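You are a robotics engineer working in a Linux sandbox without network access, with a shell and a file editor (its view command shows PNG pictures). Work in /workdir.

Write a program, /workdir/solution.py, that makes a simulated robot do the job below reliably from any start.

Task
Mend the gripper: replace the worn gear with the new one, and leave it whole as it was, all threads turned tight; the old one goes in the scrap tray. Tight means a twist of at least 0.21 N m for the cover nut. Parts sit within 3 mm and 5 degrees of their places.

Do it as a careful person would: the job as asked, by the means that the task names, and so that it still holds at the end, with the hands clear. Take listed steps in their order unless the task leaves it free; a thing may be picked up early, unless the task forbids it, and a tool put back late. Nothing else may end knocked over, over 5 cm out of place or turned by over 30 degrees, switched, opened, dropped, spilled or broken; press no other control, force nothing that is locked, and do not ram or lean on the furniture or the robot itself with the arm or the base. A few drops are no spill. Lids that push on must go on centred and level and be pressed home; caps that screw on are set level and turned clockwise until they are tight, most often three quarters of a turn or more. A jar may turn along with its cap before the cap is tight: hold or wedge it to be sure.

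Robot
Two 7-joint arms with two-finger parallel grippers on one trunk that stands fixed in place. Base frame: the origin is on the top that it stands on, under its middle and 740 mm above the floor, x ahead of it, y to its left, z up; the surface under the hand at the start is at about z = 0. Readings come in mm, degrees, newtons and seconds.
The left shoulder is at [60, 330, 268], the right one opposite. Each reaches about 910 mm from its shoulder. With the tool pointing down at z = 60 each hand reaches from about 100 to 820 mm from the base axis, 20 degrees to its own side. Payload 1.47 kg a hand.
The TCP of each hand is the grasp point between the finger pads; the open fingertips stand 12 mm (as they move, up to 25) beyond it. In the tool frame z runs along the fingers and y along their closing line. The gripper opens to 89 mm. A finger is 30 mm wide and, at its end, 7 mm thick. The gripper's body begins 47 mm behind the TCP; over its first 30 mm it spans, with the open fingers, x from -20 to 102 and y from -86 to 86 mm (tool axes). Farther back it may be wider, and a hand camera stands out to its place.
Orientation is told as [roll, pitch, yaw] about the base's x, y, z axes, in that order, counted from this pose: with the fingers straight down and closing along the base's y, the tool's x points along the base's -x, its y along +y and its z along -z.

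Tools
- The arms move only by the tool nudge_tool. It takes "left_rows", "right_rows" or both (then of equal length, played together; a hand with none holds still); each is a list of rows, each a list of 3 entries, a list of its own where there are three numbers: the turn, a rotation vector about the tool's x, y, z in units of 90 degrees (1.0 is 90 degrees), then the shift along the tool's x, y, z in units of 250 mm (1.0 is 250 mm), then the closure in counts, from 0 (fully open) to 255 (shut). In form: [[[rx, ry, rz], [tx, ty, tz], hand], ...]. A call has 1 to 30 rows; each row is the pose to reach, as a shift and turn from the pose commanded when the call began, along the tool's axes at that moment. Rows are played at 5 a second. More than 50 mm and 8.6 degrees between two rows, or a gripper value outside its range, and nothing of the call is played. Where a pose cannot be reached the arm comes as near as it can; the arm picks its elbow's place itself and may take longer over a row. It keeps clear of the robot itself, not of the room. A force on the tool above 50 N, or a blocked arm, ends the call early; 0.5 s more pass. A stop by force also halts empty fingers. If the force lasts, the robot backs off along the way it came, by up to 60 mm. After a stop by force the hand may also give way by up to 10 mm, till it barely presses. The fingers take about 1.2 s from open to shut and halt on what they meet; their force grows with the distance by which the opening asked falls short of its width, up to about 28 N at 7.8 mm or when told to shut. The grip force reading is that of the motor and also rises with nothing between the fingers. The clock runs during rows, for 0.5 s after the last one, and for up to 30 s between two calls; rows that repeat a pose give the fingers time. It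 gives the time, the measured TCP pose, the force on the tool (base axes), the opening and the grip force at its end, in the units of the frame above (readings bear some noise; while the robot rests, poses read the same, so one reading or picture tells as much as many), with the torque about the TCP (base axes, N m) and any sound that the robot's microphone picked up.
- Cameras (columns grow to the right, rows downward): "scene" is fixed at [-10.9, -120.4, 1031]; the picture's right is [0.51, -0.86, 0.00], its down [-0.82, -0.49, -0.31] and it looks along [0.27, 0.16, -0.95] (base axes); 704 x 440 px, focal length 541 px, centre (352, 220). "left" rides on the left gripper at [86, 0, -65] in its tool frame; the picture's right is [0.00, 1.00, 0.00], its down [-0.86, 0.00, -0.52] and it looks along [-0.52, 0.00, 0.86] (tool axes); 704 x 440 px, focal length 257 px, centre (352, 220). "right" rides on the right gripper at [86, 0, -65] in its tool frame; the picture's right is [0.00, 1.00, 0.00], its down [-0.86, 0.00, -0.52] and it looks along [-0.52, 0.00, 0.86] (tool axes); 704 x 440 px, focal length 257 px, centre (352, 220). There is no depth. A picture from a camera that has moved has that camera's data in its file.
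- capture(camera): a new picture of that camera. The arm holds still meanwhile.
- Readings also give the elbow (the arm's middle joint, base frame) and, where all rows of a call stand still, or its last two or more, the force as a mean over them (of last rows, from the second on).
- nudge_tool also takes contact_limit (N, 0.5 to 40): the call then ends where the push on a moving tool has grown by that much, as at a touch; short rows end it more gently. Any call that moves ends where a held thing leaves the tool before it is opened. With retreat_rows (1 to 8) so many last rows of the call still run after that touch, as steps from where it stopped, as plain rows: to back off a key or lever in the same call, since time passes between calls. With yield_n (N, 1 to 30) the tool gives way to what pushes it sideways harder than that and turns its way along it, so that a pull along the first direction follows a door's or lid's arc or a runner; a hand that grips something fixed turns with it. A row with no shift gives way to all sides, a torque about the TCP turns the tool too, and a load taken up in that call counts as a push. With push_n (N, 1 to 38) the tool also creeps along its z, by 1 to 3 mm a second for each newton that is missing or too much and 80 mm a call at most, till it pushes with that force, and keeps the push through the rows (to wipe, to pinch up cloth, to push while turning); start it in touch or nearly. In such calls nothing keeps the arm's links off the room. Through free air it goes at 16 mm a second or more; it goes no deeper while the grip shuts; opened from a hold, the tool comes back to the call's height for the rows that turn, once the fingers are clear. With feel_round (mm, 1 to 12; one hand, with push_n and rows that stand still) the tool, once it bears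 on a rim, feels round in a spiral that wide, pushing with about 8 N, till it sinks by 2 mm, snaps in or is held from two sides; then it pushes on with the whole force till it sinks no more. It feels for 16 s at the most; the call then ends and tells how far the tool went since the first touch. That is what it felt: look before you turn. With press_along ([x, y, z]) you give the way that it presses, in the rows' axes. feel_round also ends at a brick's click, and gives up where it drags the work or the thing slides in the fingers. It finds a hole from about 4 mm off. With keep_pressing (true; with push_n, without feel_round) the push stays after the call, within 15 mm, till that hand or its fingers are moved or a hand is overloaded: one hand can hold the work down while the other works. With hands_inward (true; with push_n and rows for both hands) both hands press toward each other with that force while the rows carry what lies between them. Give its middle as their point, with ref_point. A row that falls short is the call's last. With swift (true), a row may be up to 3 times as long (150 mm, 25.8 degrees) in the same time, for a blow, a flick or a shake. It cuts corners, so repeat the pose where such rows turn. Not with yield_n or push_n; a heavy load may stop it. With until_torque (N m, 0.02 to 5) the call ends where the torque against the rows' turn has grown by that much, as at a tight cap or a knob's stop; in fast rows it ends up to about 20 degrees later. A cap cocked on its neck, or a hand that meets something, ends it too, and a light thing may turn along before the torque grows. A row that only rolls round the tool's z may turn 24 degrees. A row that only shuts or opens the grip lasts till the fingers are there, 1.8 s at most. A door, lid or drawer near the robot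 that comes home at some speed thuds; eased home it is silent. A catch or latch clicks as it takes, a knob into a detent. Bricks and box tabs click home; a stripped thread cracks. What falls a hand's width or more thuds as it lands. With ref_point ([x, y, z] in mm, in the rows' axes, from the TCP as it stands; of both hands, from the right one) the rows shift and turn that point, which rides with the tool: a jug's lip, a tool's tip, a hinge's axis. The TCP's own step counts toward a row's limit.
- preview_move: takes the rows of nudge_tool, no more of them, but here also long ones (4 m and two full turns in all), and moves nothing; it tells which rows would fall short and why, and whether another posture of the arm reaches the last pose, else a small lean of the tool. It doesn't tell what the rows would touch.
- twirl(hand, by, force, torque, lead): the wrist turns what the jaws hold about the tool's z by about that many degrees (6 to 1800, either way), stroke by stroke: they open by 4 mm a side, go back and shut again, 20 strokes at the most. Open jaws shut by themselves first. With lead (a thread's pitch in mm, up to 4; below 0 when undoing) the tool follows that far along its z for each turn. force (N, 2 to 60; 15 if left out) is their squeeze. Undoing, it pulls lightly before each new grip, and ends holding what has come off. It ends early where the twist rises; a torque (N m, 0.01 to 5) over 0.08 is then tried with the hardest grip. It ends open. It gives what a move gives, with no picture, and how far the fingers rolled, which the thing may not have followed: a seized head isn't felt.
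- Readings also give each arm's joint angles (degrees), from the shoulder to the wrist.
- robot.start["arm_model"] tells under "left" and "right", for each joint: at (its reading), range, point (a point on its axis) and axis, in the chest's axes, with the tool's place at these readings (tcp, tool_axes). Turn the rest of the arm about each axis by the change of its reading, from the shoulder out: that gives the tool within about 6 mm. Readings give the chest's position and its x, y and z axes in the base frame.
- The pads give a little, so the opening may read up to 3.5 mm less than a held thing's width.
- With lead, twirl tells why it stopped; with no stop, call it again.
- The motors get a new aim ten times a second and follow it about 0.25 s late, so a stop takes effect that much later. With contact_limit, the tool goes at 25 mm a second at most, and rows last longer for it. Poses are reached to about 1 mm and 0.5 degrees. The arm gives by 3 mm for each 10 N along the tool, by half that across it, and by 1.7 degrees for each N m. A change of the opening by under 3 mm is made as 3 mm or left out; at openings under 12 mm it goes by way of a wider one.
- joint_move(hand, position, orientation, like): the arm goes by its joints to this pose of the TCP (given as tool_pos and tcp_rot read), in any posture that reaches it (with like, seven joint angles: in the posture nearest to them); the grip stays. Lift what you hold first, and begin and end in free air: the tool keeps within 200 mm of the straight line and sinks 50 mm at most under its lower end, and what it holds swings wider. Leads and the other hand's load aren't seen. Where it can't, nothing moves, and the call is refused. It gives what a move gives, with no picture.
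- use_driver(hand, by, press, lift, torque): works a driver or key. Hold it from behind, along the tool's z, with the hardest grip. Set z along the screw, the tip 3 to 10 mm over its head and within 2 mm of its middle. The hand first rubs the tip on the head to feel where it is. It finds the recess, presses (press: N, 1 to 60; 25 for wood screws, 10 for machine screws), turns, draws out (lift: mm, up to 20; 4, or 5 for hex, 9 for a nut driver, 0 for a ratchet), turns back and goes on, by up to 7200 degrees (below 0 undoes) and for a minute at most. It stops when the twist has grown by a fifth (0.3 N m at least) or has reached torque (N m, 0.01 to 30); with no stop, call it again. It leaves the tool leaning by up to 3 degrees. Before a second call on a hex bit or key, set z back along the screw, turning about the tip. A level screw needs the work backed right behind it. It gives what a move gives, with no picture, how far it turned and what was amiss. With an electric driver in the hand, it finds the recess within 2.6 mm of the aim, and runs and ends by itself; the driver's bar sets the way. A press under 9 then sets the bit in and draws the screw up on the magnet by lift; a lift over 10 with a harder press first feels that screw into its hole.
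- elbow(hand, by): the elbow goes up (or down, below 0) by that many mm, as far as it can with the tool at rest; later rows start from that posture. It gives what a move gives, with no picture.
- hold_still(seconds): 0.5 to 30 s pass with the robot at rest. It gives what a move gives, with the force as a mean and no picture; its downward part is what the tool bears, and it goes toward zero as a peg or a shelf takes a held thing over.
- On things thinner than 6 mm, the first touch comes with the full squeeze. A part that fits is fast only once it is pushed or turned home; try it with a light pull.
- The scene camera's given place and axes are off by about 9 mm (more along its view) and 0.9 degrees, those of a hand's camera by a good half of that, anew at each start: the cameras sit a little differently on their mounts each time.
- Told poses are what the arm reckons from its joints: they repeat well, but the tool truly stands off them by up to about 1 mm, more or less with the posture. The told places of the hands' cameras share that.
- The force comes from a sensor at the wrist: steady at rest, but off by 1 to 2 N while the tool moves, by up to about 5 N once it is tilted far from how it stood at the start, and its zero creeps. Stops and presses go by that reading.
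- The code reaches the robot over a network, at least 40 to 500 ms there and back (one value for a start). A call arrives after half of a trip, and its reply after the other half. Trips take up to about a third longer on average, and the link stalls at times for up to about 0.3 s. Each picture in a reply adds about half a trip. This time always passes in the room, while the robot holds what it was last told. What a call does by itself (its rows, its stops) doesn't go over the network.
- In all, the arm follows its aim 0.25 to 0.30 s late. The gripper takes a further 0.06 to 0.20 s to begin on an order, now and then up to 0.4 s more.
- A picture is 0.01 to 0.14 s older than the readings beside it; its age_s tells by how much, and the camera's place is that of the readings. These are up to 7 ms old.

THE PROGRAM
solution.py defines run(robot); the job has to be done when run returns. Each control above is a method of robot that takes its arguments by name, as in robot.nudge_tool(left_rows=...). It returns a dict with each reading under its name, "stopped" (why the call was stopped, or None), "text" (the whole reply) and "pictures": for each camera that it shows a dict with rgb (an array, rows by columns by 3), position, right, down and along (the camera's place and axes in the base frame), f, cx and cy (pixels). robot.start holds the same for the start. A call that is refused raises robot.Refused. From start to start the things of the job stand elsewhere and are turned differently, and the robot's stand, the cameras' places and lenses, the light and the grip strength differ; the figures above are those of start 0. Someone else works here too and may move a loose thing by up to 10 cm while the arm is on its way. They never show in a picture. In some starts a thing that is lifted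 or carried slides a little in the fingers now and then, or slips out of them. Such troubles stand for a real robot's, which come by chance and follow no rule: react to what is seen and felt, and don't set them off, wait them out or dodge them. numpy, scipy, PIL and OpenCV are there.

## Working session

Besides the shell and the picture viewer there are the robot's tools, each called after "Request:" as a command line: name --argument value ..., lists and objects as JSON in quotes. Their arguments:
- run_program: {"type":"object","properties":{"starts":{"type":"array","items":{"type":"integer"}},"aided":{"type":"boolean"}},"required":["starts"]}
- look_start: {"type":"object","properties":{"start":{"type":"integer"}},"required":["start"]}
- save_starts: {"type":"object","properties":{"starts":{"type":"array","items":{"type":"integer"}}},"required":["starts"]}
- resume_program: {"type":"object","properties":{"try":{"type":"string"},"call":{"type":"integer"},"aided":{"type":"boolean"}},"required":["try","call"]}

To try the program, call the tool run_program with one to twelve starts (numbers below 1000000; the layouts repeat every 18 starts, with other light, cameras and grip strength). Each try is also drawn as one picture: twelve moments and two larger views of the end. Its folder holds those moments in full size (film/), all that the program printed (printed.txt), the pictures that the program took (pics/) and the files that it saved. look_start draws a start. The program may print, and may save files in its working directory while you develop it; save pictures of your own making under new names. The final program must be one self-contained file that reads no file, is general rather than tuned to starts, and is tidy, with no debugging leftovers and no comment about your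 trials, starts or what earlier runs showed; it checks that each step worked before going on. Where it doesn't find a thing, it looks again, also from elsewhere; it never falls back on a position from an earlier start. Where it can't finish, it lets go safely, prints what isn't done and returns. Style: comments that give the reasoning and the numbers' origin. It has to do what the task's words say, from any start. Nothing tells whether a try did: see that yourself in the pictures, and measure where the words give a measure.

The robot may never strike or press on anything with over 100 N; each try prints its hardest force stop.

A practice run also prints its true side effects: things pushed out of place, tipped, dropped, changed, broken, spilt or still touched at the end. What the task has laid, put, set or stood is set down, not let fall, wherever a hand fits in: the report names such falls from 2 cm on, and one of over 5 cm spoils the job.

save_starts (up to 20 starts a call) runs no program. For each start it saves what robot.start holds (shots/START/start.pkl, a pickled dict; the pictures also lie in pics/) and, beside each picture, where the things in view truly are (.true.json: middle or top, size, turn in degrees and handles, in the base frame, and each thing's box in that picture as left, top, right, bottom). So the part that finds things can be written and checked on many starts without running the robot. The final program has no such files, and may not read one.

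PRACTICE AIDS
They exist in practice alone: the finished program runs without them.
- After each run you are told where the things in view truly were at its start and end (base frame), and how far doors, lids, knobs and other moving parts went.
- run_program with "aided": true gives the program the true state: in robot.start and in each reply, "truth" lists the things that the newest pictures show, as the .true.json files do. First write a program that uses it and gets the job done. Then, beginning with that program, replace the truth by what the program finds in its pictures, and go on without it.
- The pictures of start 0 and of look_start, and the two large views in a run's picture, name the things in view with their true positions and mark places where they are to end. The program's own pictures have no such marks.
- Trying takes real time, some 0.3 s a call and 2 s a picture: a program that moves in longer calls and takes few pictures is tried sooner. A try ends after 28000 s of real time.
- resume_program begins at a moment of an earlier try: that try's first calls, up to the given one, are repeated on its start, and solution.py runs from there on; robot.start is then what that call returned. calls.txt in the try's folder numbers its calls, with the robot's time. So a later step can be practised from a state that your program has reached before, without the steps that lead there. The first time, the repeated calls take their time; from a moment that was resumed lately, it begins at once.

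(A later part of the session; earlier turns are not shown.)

Request:
run_program --starts '[0,1,2,6,13,15]' --aided true

```text
start 0: the program ran to its end; ended at 561 s after 206 calls; force stops 0; side effects: none; picture: runs/027_start0/film.png
truly, at the start (base frame, mm): short jaw middle [316.0, 102.0, 46.0], turned -90.0 degrees; long jaw middle [337.0, 137.0, 46.0], turned -90.0 degrees; new gear middle [202.0, 304.0, 11.0], turned -178.0 degrees; gripper cover middle [375.0, 120.0, 60.0], turned -90.0 degrees; cover nut middle [375.0, 182.0, 63.0], turned -90.0 degrees; cover nut middle [375.0, 58.0, 63.0], turned -90.0 degrees; grip scrap top [335.0, -260.0, 4.0], turned -90.0 degrees; gripper leaflet middle [608.0, 202.0, 133.0], turned -84.0 degrees; scrap tray middle [335.0, -260.0, 15.0], turned -90.0 degrees
truly, at the end (base frame, mm): short jaw middle [316.0, 102.0, 46.0], turned -90.0 degrees; long jaw middle [337.0, 137.0, 46.0], turned -90.0 degrees; new gear middle [202.0, 304.0, 11.0], turned -178.0 degrees; gripper cover middle [375.0, 120.0, 60.0], turned -90.0 degrees; cover nut middle [375.0, 182.0, 63.0], turned -90.0 degrees; cover nut middle [498.0, -136.0, 8.0], turned 156.0 degrees; grip scrap top [335.0, -260.0, 4.0], turned -90.0 degrees; gripper leaflet middle [608.0, 202.0, 133.0], turned -84.0 degrees; scrap tray middle [335.0, -260.0, 15.0], turned -90.0 degrees
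calls 206 t 561.0

start 1: the program ran to its end; ended at 338 s after 87 calls; force stops 0; side effects: none; picture: runs/027_start1/film.png
truly, at the start (base frame, mm): short jaw middle [292.0, -128.0, 46.0], turned -45.0 degrees; long jaw middle [282.0, -89.0, 46.0], turned -45.0 degrees; new gear middle [153.0, 227.0, 11.0], turned 8.0 degrees; gripper cover middle [322.0, -74.0, 60.0], turned -45.0 degrees; cover nut middle [278.0, -30.0, 63.0], turned -45.0 degrees; cover nut middle [366.0, -118.0, 63.0], turned -45.0 degrees; grip scrap top [562.0, -371.0, 4.0], turned -45.0 degrees; gripper leaflet middle [566.0, 13.0, 133.0], turned -58.0 degrees; scrap tray middle [562.0, -371.0, 15.0], turned -45.0 degrees
truly, at the end (base frame, mm): short jaw middle [292.0, -128.0, 46.0], turned -45.0 degrees; long jaw middle [282.0, -89.0, 46.0], turned -45.0 degrees; new gear middle [153.0, 227.0, 11.0], turned 8.0 degrees; gripper cover middle [322.0, -74.0, 60.0], turned -45.0 degrees; cover nut middle [278.0, -30.0, 63.0], turned -45.0 degrees; cover nut middle [512.0, -309.0, 8.0], turned -44.0 degrees; grip scrap top [581.0, -395.0, 4.0], turned -49.0 degrees; gripper leaflet middle [566.0, 13.0, 133.0], turned -58.0 degrees; scrap tray middle [581.0, -395.0, 15.0], turned -49.0 degrees
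calls 87 t 337.9

start 2: the program ran to its end; ended at 1198 s after 401 calls; force stops 0; side effects: none; picture: runs/027_start2/film.png
truly, at the start (base frame, mm): short jaw middle [216.0, 102.0, 46.0], turned -90.0 degrees; long jaw middle [237.0, 137.0, 46.0], turned -90.0 degrees; new gear middle [285.0, 369.0, 11.0], turned 107.0 degrees; gripper cover middle [275.0, 120.0, 60.0], turned -90.0 degrees; cover nut middle [275.0, 182.0, 63.0], turned -90.0 degrees; cover nut middle [275.0, 58.0, 63.0], turned -90.0 degrees; grip scrap top [235.0, -260.0, 4.0], turned -90.0 degrees; gripper leaflet middle [512.0, 87.0, 133.0], turned -88.0 degrees
truly, at the end (base frame, mm): short jaw middle [216.0, 102.0, 46.0], turned -90.0 degrees; long jaw middle [237.0, 137.0, 46.0], turned -90.0 degrees; new gear middle [285.0, 369.0, 11.0], turned 107.0 degrees; gripper cover middle [275.0, 120.0, 60.0], turned -90.0 degrees; cover nut middle [275.0, 182.0, 63.0], turned -90.0 degrees; cover nut middle [275.0, 58.0, 62.0], turned 175.0 degrees; grip scrap top [233.0, -271.0, 4.0], turned -95.0 degrees; gripper leaflet middle [512.0, 87.0, 133.0], turned -88.0 degrees; scrap tray middle [233.0, -271.0, 15.0], turned -95.0 degrees
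calls 401 t 1197.5

start 6: the program ran to its end; ended at 882 s after 252 calls; force stops 0; side effects: none; picture: runs/027_start6/film.png
truly, at the start (base frame, mm): short jaw middle [216.0, 103.0, 46.0], turned -90.0 degrees; long jaw middle [236.0, 137.0, 46.0], turned -90.0 degrees; new gear middle [265.0, 478.0, 11.0], turned -93.0 degrees; gripper cover middle [275.0, 120.0, 60.0], turned -90.0 degrees; cover nut middle [275.0, 182.0, 63.0], turned -90.0 degrees; cover nut middle [275.0, 58.0, 63.0], turned -90.0 degrees; grip scrap top [235.0, -260.0, 4.0], turned -90.0 degrees; gripper leaflet middle [513.0, 62.0, 133.0], turned -81.0 degrees
truly, at the end (base frame, mm): short jaw middle [216.0, 103.0, 46.0], turned -90.0 degrees; long jaw middle [236.0, 137.0, 46.0], turned -90.0 degrees; new gear middle [265.0, 478.0, 11.0], turned -93.0 degrees; gripper cover middle [275.0, 120.0, 60.0], turned -90.0 degrees; cover nut middle [275.0, 182.0, 63.0], turned -90.0 degrees; cover nut middle [275.0, 58.0, 62.0], turned -8.0 degrees; grip scrap top [235.0, -260.0, 4.0], turned -90.0 degrees; gripper leaflet middle [513.0, 62.0, 133.0], turned -81.0 degrees; scrap tray middle [235.0, -260.0, 15.0], turned -90.0 degrees
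calls 252 t 882.1

start 13: the program ran to its end; ended at 1027 s after 286 calls; force stops 0; side effects: none; picture: runs/027_start13/film.png
truly, at the start (base frame, mm): short jaw middle [166.0, 153.0, 46.0], turned -90.0 degrees; long jaw middle [186.0, 187.0, 46.0], turned -90.0 degrees; new gear middle [218.0, 417.0, 11.0], turned 174.0 degrees; gripper cover middle [225.0, 170.0, 60.0], turned -90.0 degrees; cover nut middle [225.0, 232.0, 63.0], turned -90.0 degrees; cover nut middle [225.0, 108.0, 63.0], turned -90.0 degrees; grip scrap top [185.0, -210.0, 4.0], turned -90.0 degrees; gripper leaflet middle [440.0, 273.0, 133.0], turned -81.0 degrees
truly, at the end (base frame, mm): short jaw middle [166.0, 153.0, 46.0], turned -90.0 degrees; long jaw middle [186.0, 187.0, 46.0], turned -90.0 degrees; new gear middle [218.0, 417.0, 11.0], turned 174.0 degrees; gripper cover middle [225.0, 170.0, 60.0], turned -90.0 degrees; cover nut middle [225.0, 232.0, 63.0], turned -90.0 degrees; cover nut middle [225.0, 108.0, 62.0], turned -61.0 degrees; grip scrap top [184.0, -224.0, 4.0], turned -89.0 degrees; gripper leaflet middle [440.0, 273.0, 133.0], turned -81.0 degrees; scrap tray middle [184.0, -224.0, 15.0], turned -89.0 degrees
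calls 286 t 1026.7

start 15: the program ran to its end; ended at 1266 s after 419 calls; force stops 0; side effects: none; picture: runs/027_start15/film.png
truly, at the start (base frame, mm): short jaw middle [216.0, 152.0, 46.0], turned -90.0 degrees; long jaw middle [237.0, 187.0, 46.0], turned -90.0 degrees; new gear middle [253.0, 401.0, 11.0], turned 114.0 degrees; gripper cover middle [275.0, 170.0, 60.0], turned -90.0 degrees; cover nut middle [275.0, 232.0, 63.0], turned -90.0 degrees; cover nut middle [275.0, 108.0, 63.0], turned -90.0 degrees; gripper leaflet middle [516.0, 267.0, 133.0], turned -82.0 degrees
truly, at the end (base frame, mm): short jaw middle [216.0, 152.0, 46.0], turned -90.0 degrees; long jaw middle [237.0, 187.0, 46.0], turned -90.0 degrees; new gear middle [253.0, 401.0, 11.0], turned 114.0 degrees; gripper cover middle [275.0, 170.0, 60.0], turned -90.0 degrees; cover nut middle [275.0, 232.0, 63.0], turned -90.0 degrees; cover nut middle [275.0, 108.0, 62.0], turned 111.0 degrees; grip scrap top [235.0, -210.0, 4.0], turned -90.0 degrees; gripper leaflet middle [516.0, 267.0, 133.0], turned -82.0 degrees; scrap tray middle [235.0, -210.0, 15.0], turned -90.0 degrees
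calls 419 t 1265.9
```

```bash
cd /workdir; python3 dev/drops.py 027; python3 dev/sum.py 027; wc -l dev/p*.py
```

```text
027_start0
   45 first nut at(400,51) [[375, 182, 63] z55 y-90 t0; [400, 51, 63] z55 y-121 t0] hunt(401,51,z55,t1) grip=F hunt(401,51,z55,t2) grip=T ok
   87 first nut at(363,28) [[375, 182, 63] z55 y-90 t0; [361, 20, 11] z-6 y-122 t41] hunt(363,27,z5,t41) grip=T hunt(189,-82,z1,t3) ok
   127 first nut at(374,25) [[375, 182, 63] z55 y-90 t0; [374, -80, 8] z0 y99 t0] hunt(375,-80,z1,t2) hunt(375,-79,z1,t2) ok
   153 first nut at(377,50) [[375, 182, 63] z55 y-90 t0; [395, -3, 8] z0 y164 t0] hunt(396,-2,z1,t1) ok
   183 first nut at(386,23) [[375, 182, 63] z55 y-90 t0; [498, -136, 8] z0 y156 t0] hunt(558,69,z5,t41) hunt(551,108,z5,t41) fail the fallen first n
027_start1
   43 first nut at(393,-151) [[278, -30, 63] z55 y-45 t0; [398, -155, 8] z0 y28 t0] hunt(397,-156,z-0,t7) grip=T ok
   71 first nut at(391,-122) [[278, -30, 63] z55 y-45 t0; [512, -309, 8] z0 y-44 t180] hunt(507,-14,z5,t41) hunt(504,-19,z5,t41) fail the fallen first n
027_start2
   48 first nut at(273,25) [[275, 182, 63] z55 y-90 t0; [366, -114, 8] z0 y-167 t180] hunt(360,-105,z5,t41) hunt(366,-114,z16,t180) grip=T hunt(422,-276,z14,t90) grip=T hunt(426,-271,z1,t4) ok
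   111 first nut at(287,36) [[275, 182, 63] z55 y-90 t0; [286, -193, 8] z0 y-58 t0] hunt(288,-201,z5,t41) hunt(286,-193,z1,t2) ok
   156 first nut at(296,23) [[275, 182, 63] z55 y-90 t0; [290, -110, 8] z0 y78 t180] hunt(290,-112,z16,t180) hunt(290,-109,z16,t180) grip=T hunt(426,-272,z14,t90) grip=T hunt(423,-270,z1,t4) ok
   219 first nut at(275,36) [[275, 182, 63] z55 y-90 t0; [277, 0, 8] z0 y94 t180] hunt(277,1,z16,t180) grip=T hunt(420,-255,z16,t180) grip=T hunt(420,-272,z14,t90) grip=T hunt(422,-268,z1,t3) ok
   295 first nut at(296,25) [[275, 182, 63] z55 y-90 t0; [264, -83, 13] z-4 y81 t90] hunt(270,-86,z14,t90) hunt(272,-84,z14,t90) grip=T hunt(422,-269,z1,t4) ok
   340 first nut at(266,20) [[275, 182, 63] z55 y-90 t0; [269, 3, 13] z-6 y10 t90] hunt(268,10,z14,t90) grip=T hunt(422,-268,z1,t4) ok
027_start6
   48 first nut at(284,26) [[275, 182, 63] z55 y-90 t0; [274, -75, 13] z-6 y99 t90] hunt(282,-74,z14,t90) hunt(282,-74,z14,t90) grip=T hunt(423,-276,z1,t3) ok
   93 first nut at(265,20) [[275, 182, 63] z55 y-90 t0; [266, 21, 9] z-2 y-66 t11] hunt(265,20,z-0,t4) ok
   140 first nut at(263,48) [[275, 182, 63] z55 y-90 t0; [134, -17, 8] z0 y53 t0] hunt(134,-18,z0,t0) hunt(134,-17,z0,t1) ok
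   165 first nut at(276,23) [[275, 182, 63] z55 y-90 t0; [268, -72, 8] z0 y27 t0] hunt(268,-72,z0,t1) hunt(269,-71,z1,t4) ok
   190 first nut at(265,40) [[275, 182, 63] z55 y-90 t0; [269, -19, 8] z0 y26 t0] hunt(270,-18,z1,t1) ok
   208 first nut at(292,36) [[275, 182, 63] z55 y-90 t0; [296, -64, 8] z0 y-9 t0] hunt(297,-64,z-0,t1) hunt(296,-64,z-0,t1) ok
027_start13
   47 first nut at(231,84) [[225, 232, 63] z55 y-90 t0; [231, -18, 8] z0 y-168 t0] hunt(231,-18,z1,t1) hunt(231,-18,z0,t2) ok
   73 first nut at(213,79) [[225, 232, 63] z55 y-90 t0; [218, 37, 13] z0 y139 t90] hunt(213,30,z14,t90) grip=T hunt(380,-105,z-0,t1) ok
   110 first nut at(219,87) [[225, 232, 63] z55 y-90 t0; [167, -109, 8] z0 y-126 t0] hunt(164,-118,z14,t90) hunt(167,-108,z1,t2) ok
   142 first nut at(212,98) [[225, 232, 63] z55 y-90 t0; [120, -39, 8] z0 y21 t0] hunt(126,-35,z5,t41) hunt(120,-39,z0,t2) ok
   167 first nut at(246,69) [[225, 232, 63] z55 y-90 t0; [254, 70, 9] z-2 y53 t10] hunt(255,73,z3,t13) grip=T ok
   196 first nut at(238,101) [[225, 232, 63] z55 y-90 t0; [316, 70, 9] z-2 y-18 t10] hunt(316,71,z1,t7) hunt(316,71,z1,t7) ok
027_start15
   47 first nut at(294,67) [[275, 232, 63] z55 y-90 t0; [279, 51, 13] z-4 y123 t90] hunt(285,55,z14,t90) grip=T hunt(424,-92,z1,t3) ok
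   85 first nut at(269,102) [[275, 232, 63] z55 y-90 t0; [378, -84, 13] z-6 y128 t90] hunt(385,-83,z14,t90) hunt(384,-79,z14,t90) grip=T hunt(425,-91,z0,t3) ok
   136 first nut at(264,67) [[275, 232, 63] z55 y-90 t0; [233, 59, 8] z0 y105 t0] hunt(234,60,z1,t4) ok
   167 first nut at(266,67) [[275, 232, 63] z55 y-90 t0; [250, 63, 13] z-4 y-64 t90] hunt(238,56,z7,t56) grip=F hunt(257,67,z14,t90) grip=F hunt(257,67,z14,t90) grip=F hunt(257,67,z14,t90) grip=T hunt(422,-90,z1,t3) ok
   246 first nut at(296,90) [[275, 232, 63] z55 y-90 t0; [303, 55, 13] z0 y-171 t90] hunt(302,62,z14,t90) grip=T hunt(345,6,z16,t180) grip=T hunt(354,-178,z61,t47) hunt(431,-89,z14,t90) hunt(431,-89,z14,t90) grip=T hunt(426,-90,z1,t3) ok
   334 first nut at(290,89) [[275, 232, 63] z55 y-90 t0; [336, 13, 8] z0 y162 t180] hunt(336,13,z16,t180) hunt(335,14,z16,t180) grip=T hunt(425,-91,z14,t90) grip=T hunt(425,-89,z1,t3) ok
027_start0 g 28.5 -910 -910 -370H
      45:retrieve 47:hunt 57:reach_for=False 59:grip=False 60:hunt 87:retrieve 89:hunt 109:hunt 127:retrieve 129:hunt 137:hunt 153:retrieve 155:hunt 183:retrieve 185:hunt 200:hunt 206:! salvage GiveUp('the fallen first nut cannot be set upright')
027_start1 g 28.4 -880 -870 -510H
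      43:retrieve 45:hunt 71:retrieve 73:hunt 81:hunt 87:! salvage GiveUp('the fallen first nut cannot be set upright')
027_start2 g 28.5 -920 -920 -380H 1090 910 193T 51T
      48:retrieve 50:hunt 58:hunt 75:hunt 94:hunt 111:retrieve 113:hunt 128:hunt 156:retrieve 158:hunt 166:hunt 183:hunt 202:hunt 219:retrieve 221:hunt 239:hunt 258:hunt 277:hunt 295:retrieve 297:hunt 305:hunt 322:hunt 340:retrieve 342:hunt 362:hunt
027_start6 g 29.0 -920 -920 -380H 1060 1050 85T 46T
      48:retrieve 50:hunt 58:hunt 76:hunt 93:retrieve 95:hunt 114:hunt 140:retrieve 142:hunt 150:hunt 165:retrieve 167:hunt 175:hunt 190:retrieve 192:hunt 208:retrieve 210:hunt 218:hunt
027_start13 g 23.7 -910 -910 -520H 1001 810 384T 21T
      47:retrieve 49:hunt 57:hunt 73:retrieve 75:hunt 93:hunt 110:retrieve 112:hunt 127:hunt 142:retrieve 144:hunt 152:hunt 167:retrieve 169:hunt 196:retrieve 198:hunt 206:hunt 224:hunt 242:hunt
027_start15 g 21.7 -910 -910 -370H 879 911 423T 50T
      47:retrieve 49:hunt 67:hunt 85:retrieve 87:hunt 102:hunt 119:hunt 136:retrieve 138:hunt 167:retrieve 169:hunt 179:reach_for=False 181:grip=False 182:hunt 192:reach_for=False 194:grip=False 195:hunt 206:reach_for=False 208:grip=False 209:hunt 228:hunt 246:retrieve 248:hunt 265:hunt 283:hunt 292:hunt 299:hunt 316:hunt 334:retrieve 336:hunt 344:hunt 362:hunt 381:hunt
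   93 dev/p1_base.py
  336 dev/p2_vision.py
  152 dev/p3_hand.py
  774 dev/p4_job.py
   76 dev/p9_debug.py
 1431 total
```

```bash
cd /workdir; cat dev/p1_base.py dev/p2_vision.py
```

```text
"""Mend the rack gripper: nuts off, cover off, worn gear into the scrap tray, new gear
into mesh, cover on, nuts tight.

All places come from the hand cameras: a thing is spotted by its colour, then a wire model
of it is fitted to the edges in the picture. The same fit calibrates each camera's mount.
Lengths are in mm and angles in degrees. The parts' sizes and colours were measured in
calibrated hand-camera pictures.
"""
import itertools
import math
from contextlib import suppress
from copy import copy
from functools import partial

import cv2
import numpy as np
from scipy.signal import fftconvolve
from scipy.spatial.transform import Rotation


class GiveUp(Exception):
    """The job cannot be carried on; the text says why."""


class Dropped(Exception):
    """The held part has left the fingers."""


# ---------------------------------------------------------------------------- geometry

def from_rotvec(degrees):
    return Rotation.from_rotvec(degrees, degrees=True).as_matrix()


def to_rotvec(matrix):
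    return Rotation.from_matrix(matrix).as_rotvec(degrees=True)


def rot_z(angle):
    return from_rotvec([0, 0, angle])


def wrap(angle, period=360.0):
    return (angle + period / 2) % period - period / 2


def bearing(vector):
    return math.degrees(math.atan2(vector[1], vector[0]))


def apart(a, b):
    """Level distance between two places."""
    return math.hypot(a[0] - b[0], a[1] - b[1])


def at_height(place, z):
    return np.array([place[0], place[1], z], float)


# A thing's pose is [x, y, z, tilt about x, tilt about y, yaw] of the middle of its foot.

def level_pose(place, z=0.0, yaw=0.0):
    return np.array([place[0], place[1], z, 0, 0, yaw], float)


def axes_of(pose):
    return from_rotvec([pose[3], pose[4], 0]) @ rot_z(pose[5])


def pose_of(place, axes):
    normal = axes[:, 2]
    tilt = np.degrees([-normal[1], normal[0]])          # good for the small tilts of a grip
    return np.r_[place, tilt, bearing(axes[:, 0])]


def tilt_of(pose):
    return math.hypot(pose[3], pose[4])


DOWN = np.diag([-1.0, 1.0, -1.0])       # the tool's axes at roll = pitch = yaw = 0
UP = np.array([0.0, 0.0, 1.0])
FULL_OPENING = 88.8


def tool_axes(yaw, lean=0.0):
    """The tool's axes at that yaw, leaning about the fingers' closing line."""
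    return rot_z(yaw) @ DOWN @ from_rotvec([0, -lean, 0])


def tip_reach(opening):
    """How far the fingertips stand beyond the TCP; measured by touching the table."""
    return float(np.interp(opening, [0, 19, 33, 54, 70, 89], [25, 25, 24.5, 21.9, 18.5, 12.1]))


# ---------------------------------------------------------------------------- wire models

# What sets an edge's inner side off from its outer side, as weights of red, green, blue.
ANY, TEAL, YELLOW, RED = (0, 0, 0), (-1, 0, 1), (1, 0, -1), (1, -1, 0)


def ring(radius, count=24, middle=(0, 0)):
    """A shape is an array of points on its rim, each with the outward direction."""
    angles = np.arange(count) * 2 * np.pi / count
    outward = np.c_[np.cos(angles), np.sin(angles)]
    return np.c_[middle + radius * outward, outward]


def polygon(corners, spacing):
    """The shape with these corners, given counter-clockwise."""
    rows = []
    for a, b in zip(np.array(corners, float), np.roll(corners, -1, axis=0)):
        length = np.linalg.norm(b - a)
        count = max(1, round(length / spacing))
        rows += [[*(a + (b - a) * (k + 0.5) / count), (b - a)[1] / length, (a - b)[0] / length]
                 for k in range(count)]
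    return np.array(rows)


def rectangle(x0, x1, y0, y1, spacing=6.0):
    return polygon([(x0, y0), (x1, y0), (x1, y1), (x0, y1)], spacing)


def toothed_wheel():
    """Twelve teeth of module 2.5, one of them along x."""
    flank = [(11.7, 2.0), (14.8, 1.8), (17.4, 0.7)]
    tooth = [(r, -half) for r, half in flank] + flank[::-1]
    return polygon([rot_z(30 * k)[:2, :2] @ point for k in range(12) for point in tooth], 3.0)


def outline(shape, z, colour=ANY, facing=0):
    """Edge samples: point, outward direction, colour, and whether the wall under the edge
    must face the camera (1), face away (-1) or may do either."""
    n = len(shape)
    return np.c_[shape[:, :2], np.full(n, z), shape[:, 2:], np.zeros(n),
                 np.tile(colour, (n, 1)), np.full(n, facing)]


def silhouette(shape, foot, top, colour):
    """A slab ends at its foot on the camera's side and at its top on the far side."""
    return np.vstack([outline(shape, foot, colour, 1), outline(shape, top, colour, -1)])


class Model:
    """Edges to fit, boxes (low corner, high corner) that may hide them, and the share of the
    edges that is enough for a find. A part that can tumble also has its body as discs (radius,
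    foot, top), the widest first, and the tilts at which that body comes to rest on a table."""

    def __init__(self, edges, boxes=(), enough=0.55, discs=(), rests=()):
        self.edges = np.vstack(edges)
        self.boxes = np.array(boxes, float).reshape(-1, 2, 3)
        self.enough, self.discs, self.rests = enough, discs, rests

    def joined(self, other, offset):
        edges = other.edges + np.r_[offset, np.zeros(7)]
        return Model([self.edges, edges], [*self.boxes, *(other.boxes + offset)])


# The parts' walls mirror what is near them, so only the edges of their top faces are used.
# An overturned nut still matches over half of these, an upright one 0.8 or more.
NUT = Model([outline(ring(13.8, 32), 15.8, YELLOW), outline(ring(3.6, 8), 16)], enough=0.68,
            discs=[(13.8, 5, 16), (7.5, 0, 5)], rests=(0, 41, 90, 180))
COVER = Model([outline(rectangle(-38, 38, -73, 73), 5, TEAL), outline(ring(18), 21)],
              [[(-17, -17, 5), (17, 17, 20)]])
GEAR = Model([outline(toothed_wheel(), 10), outline(ring(9), 22), outline(ring(4.5, 12), 22)],
             [[(-8.5, -8.5, 10), (8.5, 8.5, 21)]], discs=[(16.8, 0, 10), (9, 10, 22)], rests=(0, 90, 122, 180))
TRAY = Model([outline(rectangle(-50.4, 50.4, -65.4, 65.4), 30, RED)], enough=0.4)     # its corners are rounded

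# The fixture's frame has its origin on the table under the gear's pin, x towards the motor
# and y along the two studs.
GEAR_SEAT, PIN_TOP = 39.0, 59.0
COVER_SEAT, NUT_SEAT, THREAD_START, STUD_TOP = 50.0, 55.0, 61.0, 71.0
STUDS = (-62.0, 62.0)
FIXTURE_EXTENT = np.array([(-106, -90), (100, 90)])
FIXTURE_TOP = 76.0
PLATE = Model([silhouette(rectangle(-95, 100, -90, 90), 0, 8, YELLOW)],
              [[(-39, -74, 8), (39, 74, 54)],           # housing
               [(38, -36, 8), (78, 36, 74)],            # motor
               [(76, -42, 8), (90, 42, 78)],            # its bracket
               [(-106, -56, 8), (-38, 56, 55)]])        # jaws and their rail
# The jaws stand here when a gear with a tooth along x meshes with both racks.
JAWS = (-44.0, 44.0)
JAW = Model([outline(rectangle(-104, -56, -5.8, 5.8, 3.0), 56.2)])
PITCH_RADIUS = 15.0
WHOLE = PLATE.joined(COVER, (0, 0, COVER_SEAT))
for stud, jaw in zip(STUDS, JAWS):
    WHOLE = WHOLE.joined(NUT, (0, stud, NUT_SEAT)).joined(JAW, (0, jaw, 0))


# ---------------------------------------------------------------------------- pictures

# Top views share one grid: rows run along the base's x, columns along its y.
GRID_CORNER, GRID_STEP, GRID_SHAPE = np.array([-100.0, -900.0]), 2.0, (520, 900)
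GRID = GRID_CORNER + GRID_STEP * np.dstack(np.indices(GRID_SHAPE))


def cell_of(place):
    index = np.round((np.asarray(place)[..., :2] - GRID_CORNER) / GRID_STEP).astype(int)
    index = np.clip(index, 0, np.array(GRID_SHAPE) - 1)
    return index[..., 0], index[..., 1]


def tidied(mask, operation, cells):
    return cv2.morphologyEx(np.uint8(mask), operation, np.ones((cells, cells), np.uint8)) > 0


def depth_within(mask):
    """For each grid cell, how far it lies within the mask; below 0 outside it."""
    inside, outside = (cv2.distanceTransform(np.uint8(side), cv2.DIST_L2, 5) for side in (mask, ~mask))
    return (inside - outside) * GRID_STEP


# Colours are told by two tints, log(green / red) and log(green / blue), less those of the
# table. That takes out shadows and the camera's colour cast. Measured: table within 0.06
# (its glare down to -0.15, -0.07), grey (-0.24, -0.08), teal (0.85, -0.22),
# brass (-0.4, 0.5), brown (-0.7, 0.3), red (-1.4, 0).
COLOURS = {
    "table": lambda a, b: (a > -0.16) & (a < 0.14) & (abs(b) < 0.11),
    "grey": lambda a, b: (a < -0.17) & (a > -0.36) & (b < 0.03) & (b > -0.2),
    "teal": lambda a, b: (a > 0.25) & (b < -0.08),
    "brass": lambda a, b: (a < -0.2) & (a > -1.0) & (b > 0.1),
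    "red": lambda a, b: (a < -0.85) & (b < 0.3),
}


def hidden(eye, points, boxes):
    """Which of the points the boxes hide from the eye."""
    rays = (points - eye)[:, None, None] + 1e-9
    cuts = (boxes - eye)[None] / rays
    enter, leave = cuts.min(axis=2).max(axis=2), cuts.max(axis=2).min(axis=2)
    return ((enter < leave) & (enter < 0.995) & (leave > 0)).any(axis=1)


def finger_boxes(opening):
    """Pads, their holders and the links, in the tool's frame, with a millimetre to spare."""
    tip, half = tip_reach(opening), opening / 2
    one = [[(-16, half - 0.5, tip - 25), (16, half + 10, tip + 1)],
           [(-18, half - 0.5, tip - 45), (18, half + 16, tip - 20)],
           [(-20, min(half, 35) - 1, -70), (20, 90, tip - 38)]]
    return np.concatenate([one, np.multiply(one, (1, -1, 1))])


class Shot:
    """A picture of a hand's camera, with the tool's pose at that time."""

    def __init__(self, hand):
        picture = hand.robot.capture(camera=hand.side)["pictures"][hand.side]
        self.hand, self.p, self.R, self.opening = hand, hand.p, hand.R, hand.opening
        self.f = picture["f"]
        self.centre = np.array([picture["cx"], picture["cy"]]) - 0.5    # pixel 0 is centred on 0.5
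        self.rgb = cv2.GaussianBlur(np.float32(picture["rgb"]), (0, 0), 0.6)
        self.screens = [(self.p, self.R, finger_boxes(self.opening))]

    def camera(self, mount=None):
        """Its place and its axes (right, down, along) in the base frame."""
        mount = self.hand.mount if mount is None else mount
        return (self.p + self.R @ (self.hand.camera_place + mount[:3]),
                self.R @ self.hand.camera_axes @ from_rotvec(mount[3:]))

    def project(self, points, mount=None):
        eye, axes = self.camera(mount)
        rays = (points - eye) @ axes
        return self.centre + self.f * rays[..., :2] / np.maximum(rays[..., 2:], 1.0)

    def sample(self, image, points):
        """What an image in this picture's pixels shows at a square of points."""
        return cv2.remap(image, np.float32(np.clip(self.project(points), -9, 9999)), None, cv2.INTER_LINEAR)

    def mask(self, colour, z):
        """Where that colour lies on the grid, if it lies at height z."""
        log = np.log(cv2.GaussianBlur(self.rgb, (0, 0), 0.8) + 6)
        a, b = log[..., 1] - log[..., 0], log[..., 1] - log[..., 2]
        lit = self.rgb.max(axis=2) > 22             # darker pixels are mostly grain
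        if self.hand.table_tint is None:
            green = lit & (a > 0.12) & (a < 0.45) & (b > 0) & (b < 0.3)
            self.hand.table_tint = np.median(a[green]), np.median(b[green])
        found = lit & COLOURS[colour](a - self.hand.table_tint[0], b - self.hand.table_tint[1])
        return self.sample(np.uint8(found), np.dstack([GRID, np.full(GRID_SHAPE, z)])) > 0

    def blobs(self, colour, z, size, slack=0.25):
        """Level poses of the patches of that colour and about that size (width, length)."""
        mask = np.uint8(tidied(self.mask(colour, z), cv2.MORPH_CLOSE, 3))
        poses = []
        for contour in cv2.findContours(mask, cv2.RETR_EXTERNAL, cv2.CHAIN_APPROX_SIMPLE)[0]:
            corners = GRID_CORNER + GRID_STEP * cv2.boxPoints(cv2.minAreaRect(contour))[:, ::-1]
            sides = sorted(np.diff(corners[:3], axis=0), key=np.linalg.norm)
            if np.all(abs(np.linalg.norm(sides, axis=1) - size) < 5 + slack * np.array(size)):
                poses.append(level_pose(corners.mean(axis=0), 0, bearing(sides[0])))
        return poses

    def circles(self, points, radius):
        """For a level square of points a millimetre apart: how well the edges follow a circle
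        round each, up to 1. Directions are squared, so that either side may be the darker."""
        slopes = np.gradient(np.log(self.sample(self.rgb, points) + 20), axis=(0, 1))
        edges = ((slopes[0] + 1j * slopes[1]) ** 2).sum(axis=2)
        span = np.arange(-int(radius) - 2, radius + 2)
        offsets = span[:, None] + 1j * span
        rim = np.exp(-(abs(offsets) - radius) ** 2 - 2j * np.angle(offsets))
        return fftconvolve(edges / (abs(edges) + 0.05 ** 2), rim / abs(rim).sum(), "same").real

    def trace(self, model, pose, mount=None):
        """The model's edges in view: their samples, pixels and outward directions there."""
        axes, eye = axes_of(pose), self.camera(mount)[0]
        edges = model.edges
        points, outward = edges[:, :3] @ axes.T + pose[:3], edges[:, 3:6] @ axes.T
        pixels = self.project(points, mount)
        along = self.project(points + 0.1 * np.cross(axes[:, 2], outward), mount) - pixels
        across = along[:, ::-1] * (1, -1) / (np.linalg.norm(along, axis=1)[:, None] + 1e-9)
        across *= np.sign(((self.project(points + 0.1 * outward, mount) - pixels) * across).sum(axis=1))[:, None]
        # The gripper's body fills the picture's lowest 25 rows.
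        seen = np.all((pixels > 4) & (pixels < 2 * self.centre - (4, 25)), axis=1)
        seen &= edges[:, 9] * ((eye - points) * outward).sum(axis=1) >= 0
        for place, frame, boxes in [(pose[:3], axes, model.boxes), *self.screens]:
            seen &= ~hidden((eye - place) @ frame, (points - place) @ frame, boxes)
        return edges[seen], pixels[seen], across[seen]

    def contrast(self, edges, pixels, across, offsets):
        """The step in colour over one pixel at these offsets across each edge, relative to
        the brightness there, so that edges in the hand's shadow count too."""
        def colours(shift):
            spots = pixels[:, None] + (offsets[:, None] + shift) * across[:, None]
            sideways = across[:, None, ::-1] * (0.7, -0.7)
            return sum(cv2.remap(self.rgb, np.float32(spots + k * sideways), None, cv2.INTER_CUBIC,
                                 borderMode=cv2.BORDER_REPLICATE) for k in (-1, 0, 1)) / 3
        inner, outer = colours(-0.5), colours(0.5)
        weights = edges[:, None, 6:9]
        step = np.where(weights.any(axis=2), ((inner - outer) * weights).sum(axis=2),
                        np.linalg.norm(inner - outer, axis=2))
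        return step / (inner.mean(axis=(1, 2)) + 20)[:, None]

    def match(self, model, pose, mount, reach):
        """For each edge sample in view, the strongest edge within reach (pixels).
        Gives the samples that have one, its pixel and direction, and the number in view."""
        edges, pixels, across = self.trace(model, pose, mount)
        if not len(edges):
            return edges, pixels, across, 0
        offsets = np.arange(-reach - 0.5, reach + 0.6, 0.5)
        score = self.contrast(edges, pixels, across, offsets)
        best, rows = score[:, 1:-1].argmax(axis=1) + 1, np.arange(len(edges))
        before, peak, after = (score[rows, best + k] for k in (-1, 0, 1))
        good = (peak >= before) & (peak >= after) & (peak > 0.05)       # grain stays under 0.04
        offset = offsets[best] + 0.25 * (before - after) / np.minimum(before - 2 * peak + after, -1e-9)
        return edges[good], (pixels + offset[:, None] * across)[good], across[good], len(edges)


def fit(shots, model, pose, spread, reaches=(3, 2, 1.5), mount_spread=np.zeros(6)):
    """Moves the model onto the pictures' edges, looking for them within ever smaller reaches.
    The spreads say how far the pose and the camera's mount may be off; 0 holds a value fast.
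    Gives the pose, the mount and the share of the edges in view that lie within 0.7 pixels."""
    first, spread = np.r_[pose, shots[0].hand.mount], np.r_[spread, mount_spread]
    free = np.flatnonzero(spread)
    values = first.copy()

    def misses(values):
        axes = axes_of(values)
        return np.concatenate([
            ((shot.project(edges[:, :3] @ axes.T + values[:3], values[6:]) - pixels) * across).sum(axis=1)
            for shot, (edges, pixels, across, _) in zip(shots, matches)])

    for reach in reaches:
        matches = [shot.match(model, values[:6], values[6:], reach) for shot in shots]
        miss = misses(values)
        slopes = np.stack([(misses(values + 1e-3 * np.eye(12)[i]) - miss) / 1e-3 for i in free], axis=1)
        # The edges' errors are not independent; together they weigh like errors of one pixel.
        stiffness, step = spread[free] ** -2.0, np.zeros(len(free))
        for scale in np.geomspace(reach / 2, max(0.3, reach / 12), 6):
            weights = 1 / (1 + ((miss + slopes @ step) / scale) ** 2)       # stray edges fade out
            step = -np.linalg.solve(slopes.T @ (weights[:, None] * slopes) + np.diag(stiffness),
                                    slopes.T @ (weights * miss) + stiffness * (values - first)[free])
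        values[free] += step
    in_view = sum(match[3] for match in matches)
    return values[:6], values[6:], np.sum(abs(misses(values)) < 0.7) / max(in_view, 20)


def best_of(shots, model, poses):
    """The pose whose edges show the most contrast: a start for a fit among look-alike edges."""
    def strength(shot, pose):
        edges, pixels, across = shot.trace(model, pose)
        return np.minimum(shot.contrast(edges, pixels, across, np.zeros(1)), 0.3).mean() if len(edges) else 0
    return max(poses, key=lambda pose: sum(strength(shot, pose) for shot in shots))


def fit_top(shots, part, twins):
    """The pose of a fallen part that lies about level, on whatever it has landed; or None.
    Its model is fitted where the pictures agree best on a circle like its round top."""
    top = part.model.edges[:, 2].max()
    z, x, y = np.mgrid[top:top + FIXTURE_TOP:2.5, -100:101, -100:101]
    points = np.stack([part.pose[0] + x, part.pose[1] + y, z], axis=-1)
    votes = np.array([sum(shot.circles(level, part.width / 2) for shot in shots) for level in points])
    turns = [np.r_[0, 0, 0, tilts, yaw] for tilts in itertools.product(range(-40, 41, 10), repeat=2)
             for yaw in range(0, part.period or 1, 6) if math.hypot(*tilts) < 45]
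    best, most = None, 0.55
    for _ in range(6):
        middle = points.reshape(-1, 3)[votes.argmax()]
        votes[np.linalg.norm(points - middle, axis=-1) < 15] = 0
        poses = [np.r_[middle - top * axes_of(turn)[:, 2], turn[3:]] for turn in turns]
        pose, _, support = fit(shots, part.model, best_of(shots, part.model, poses),
                               (4, 4, 4, 10, 10, 8 if part.period else 0), (5, 3, 2, 1.5, 1.5))
        if support > most and all(np.linalg.norm(pose[:3] - twin[:3]) > 12 for twin in twins):
            best, most = pose, support
    # An overturned nut shows the same circle 5 mm lower: it seems sunk into the table.
    return np.r_[best[:2], top, 0, 180, 0] if best is not None and best[2] < -3 else best


def fit_body(shots, part, allowed):
    """The pose of a part that lies on the table, on the allowed cells, in any way; or None.
    It is the pose whose body covers most of the part's colour and least of the table's."""
    level = 10.0
    gains = [np.float32(shot.mask(part.colour, level) & allowed) - shot.mask("table", level) for shot in shots]
    row, column = np.unravel_index(cv2.blur(sum(gains), (11, 11))[25:-25, 25:-25].argmax(), np.array(GRID_SHAPE) - 50)
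    windows = [gain[row:row + 51, column:column + 51] for gain in gains]
    body = np.array([[(*point[:2], z) for point in ring(radius) for z in ends] for radius, *ends in part.model.discs])
    best, most = None, 0.45 * len(shots) * math.pi * (part.radius / GRID_STEP) ** 2
    for tilt, heading in itertools.product(part.model.rests, range(0, 360, 10)):
        pose = np.r_[GRID[row + 25, column + 25], 0, rot_z(heading)[:2, 1] * tilt, 0]
        points = body @ axes_of(pose).T
        pose[:3] -= (*points[0].mean(axis=0)[:2], points[..., 2].min())
        score = 0
        for shot, window in zip(shots, windows):
            eye = shot.camera()[0]
            rays = pose[:3] + points - eye
            shadows = (eye + rays * (level - eye[2]) / rays[..., 2:])[..., :2] - GRID[row + 5, column + 5]
            stencil = np.zeros((164, 164), np.float32)      # 41 cells, drawn four times as fine
            for shadow in shadows:
                cv2.fillConvexPoly(stencil, cv2.convexHull(np.int32(shadow[:, ::-1] / GRID_STEP * 4 + 2)), 1)
            score += cv2.matchTemplate(window, cv2.resize(stencil, (41, 41), interpolation=cv2.INTER_AREA), cv2.TM_CCORR)
        if score.max() > most:
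            pose[:2] += GRID_STEP * (np.array(np.unravel_index(score.argmax(), score.shape)) - 5)
            best, most = pose, score.max()
    return best
```

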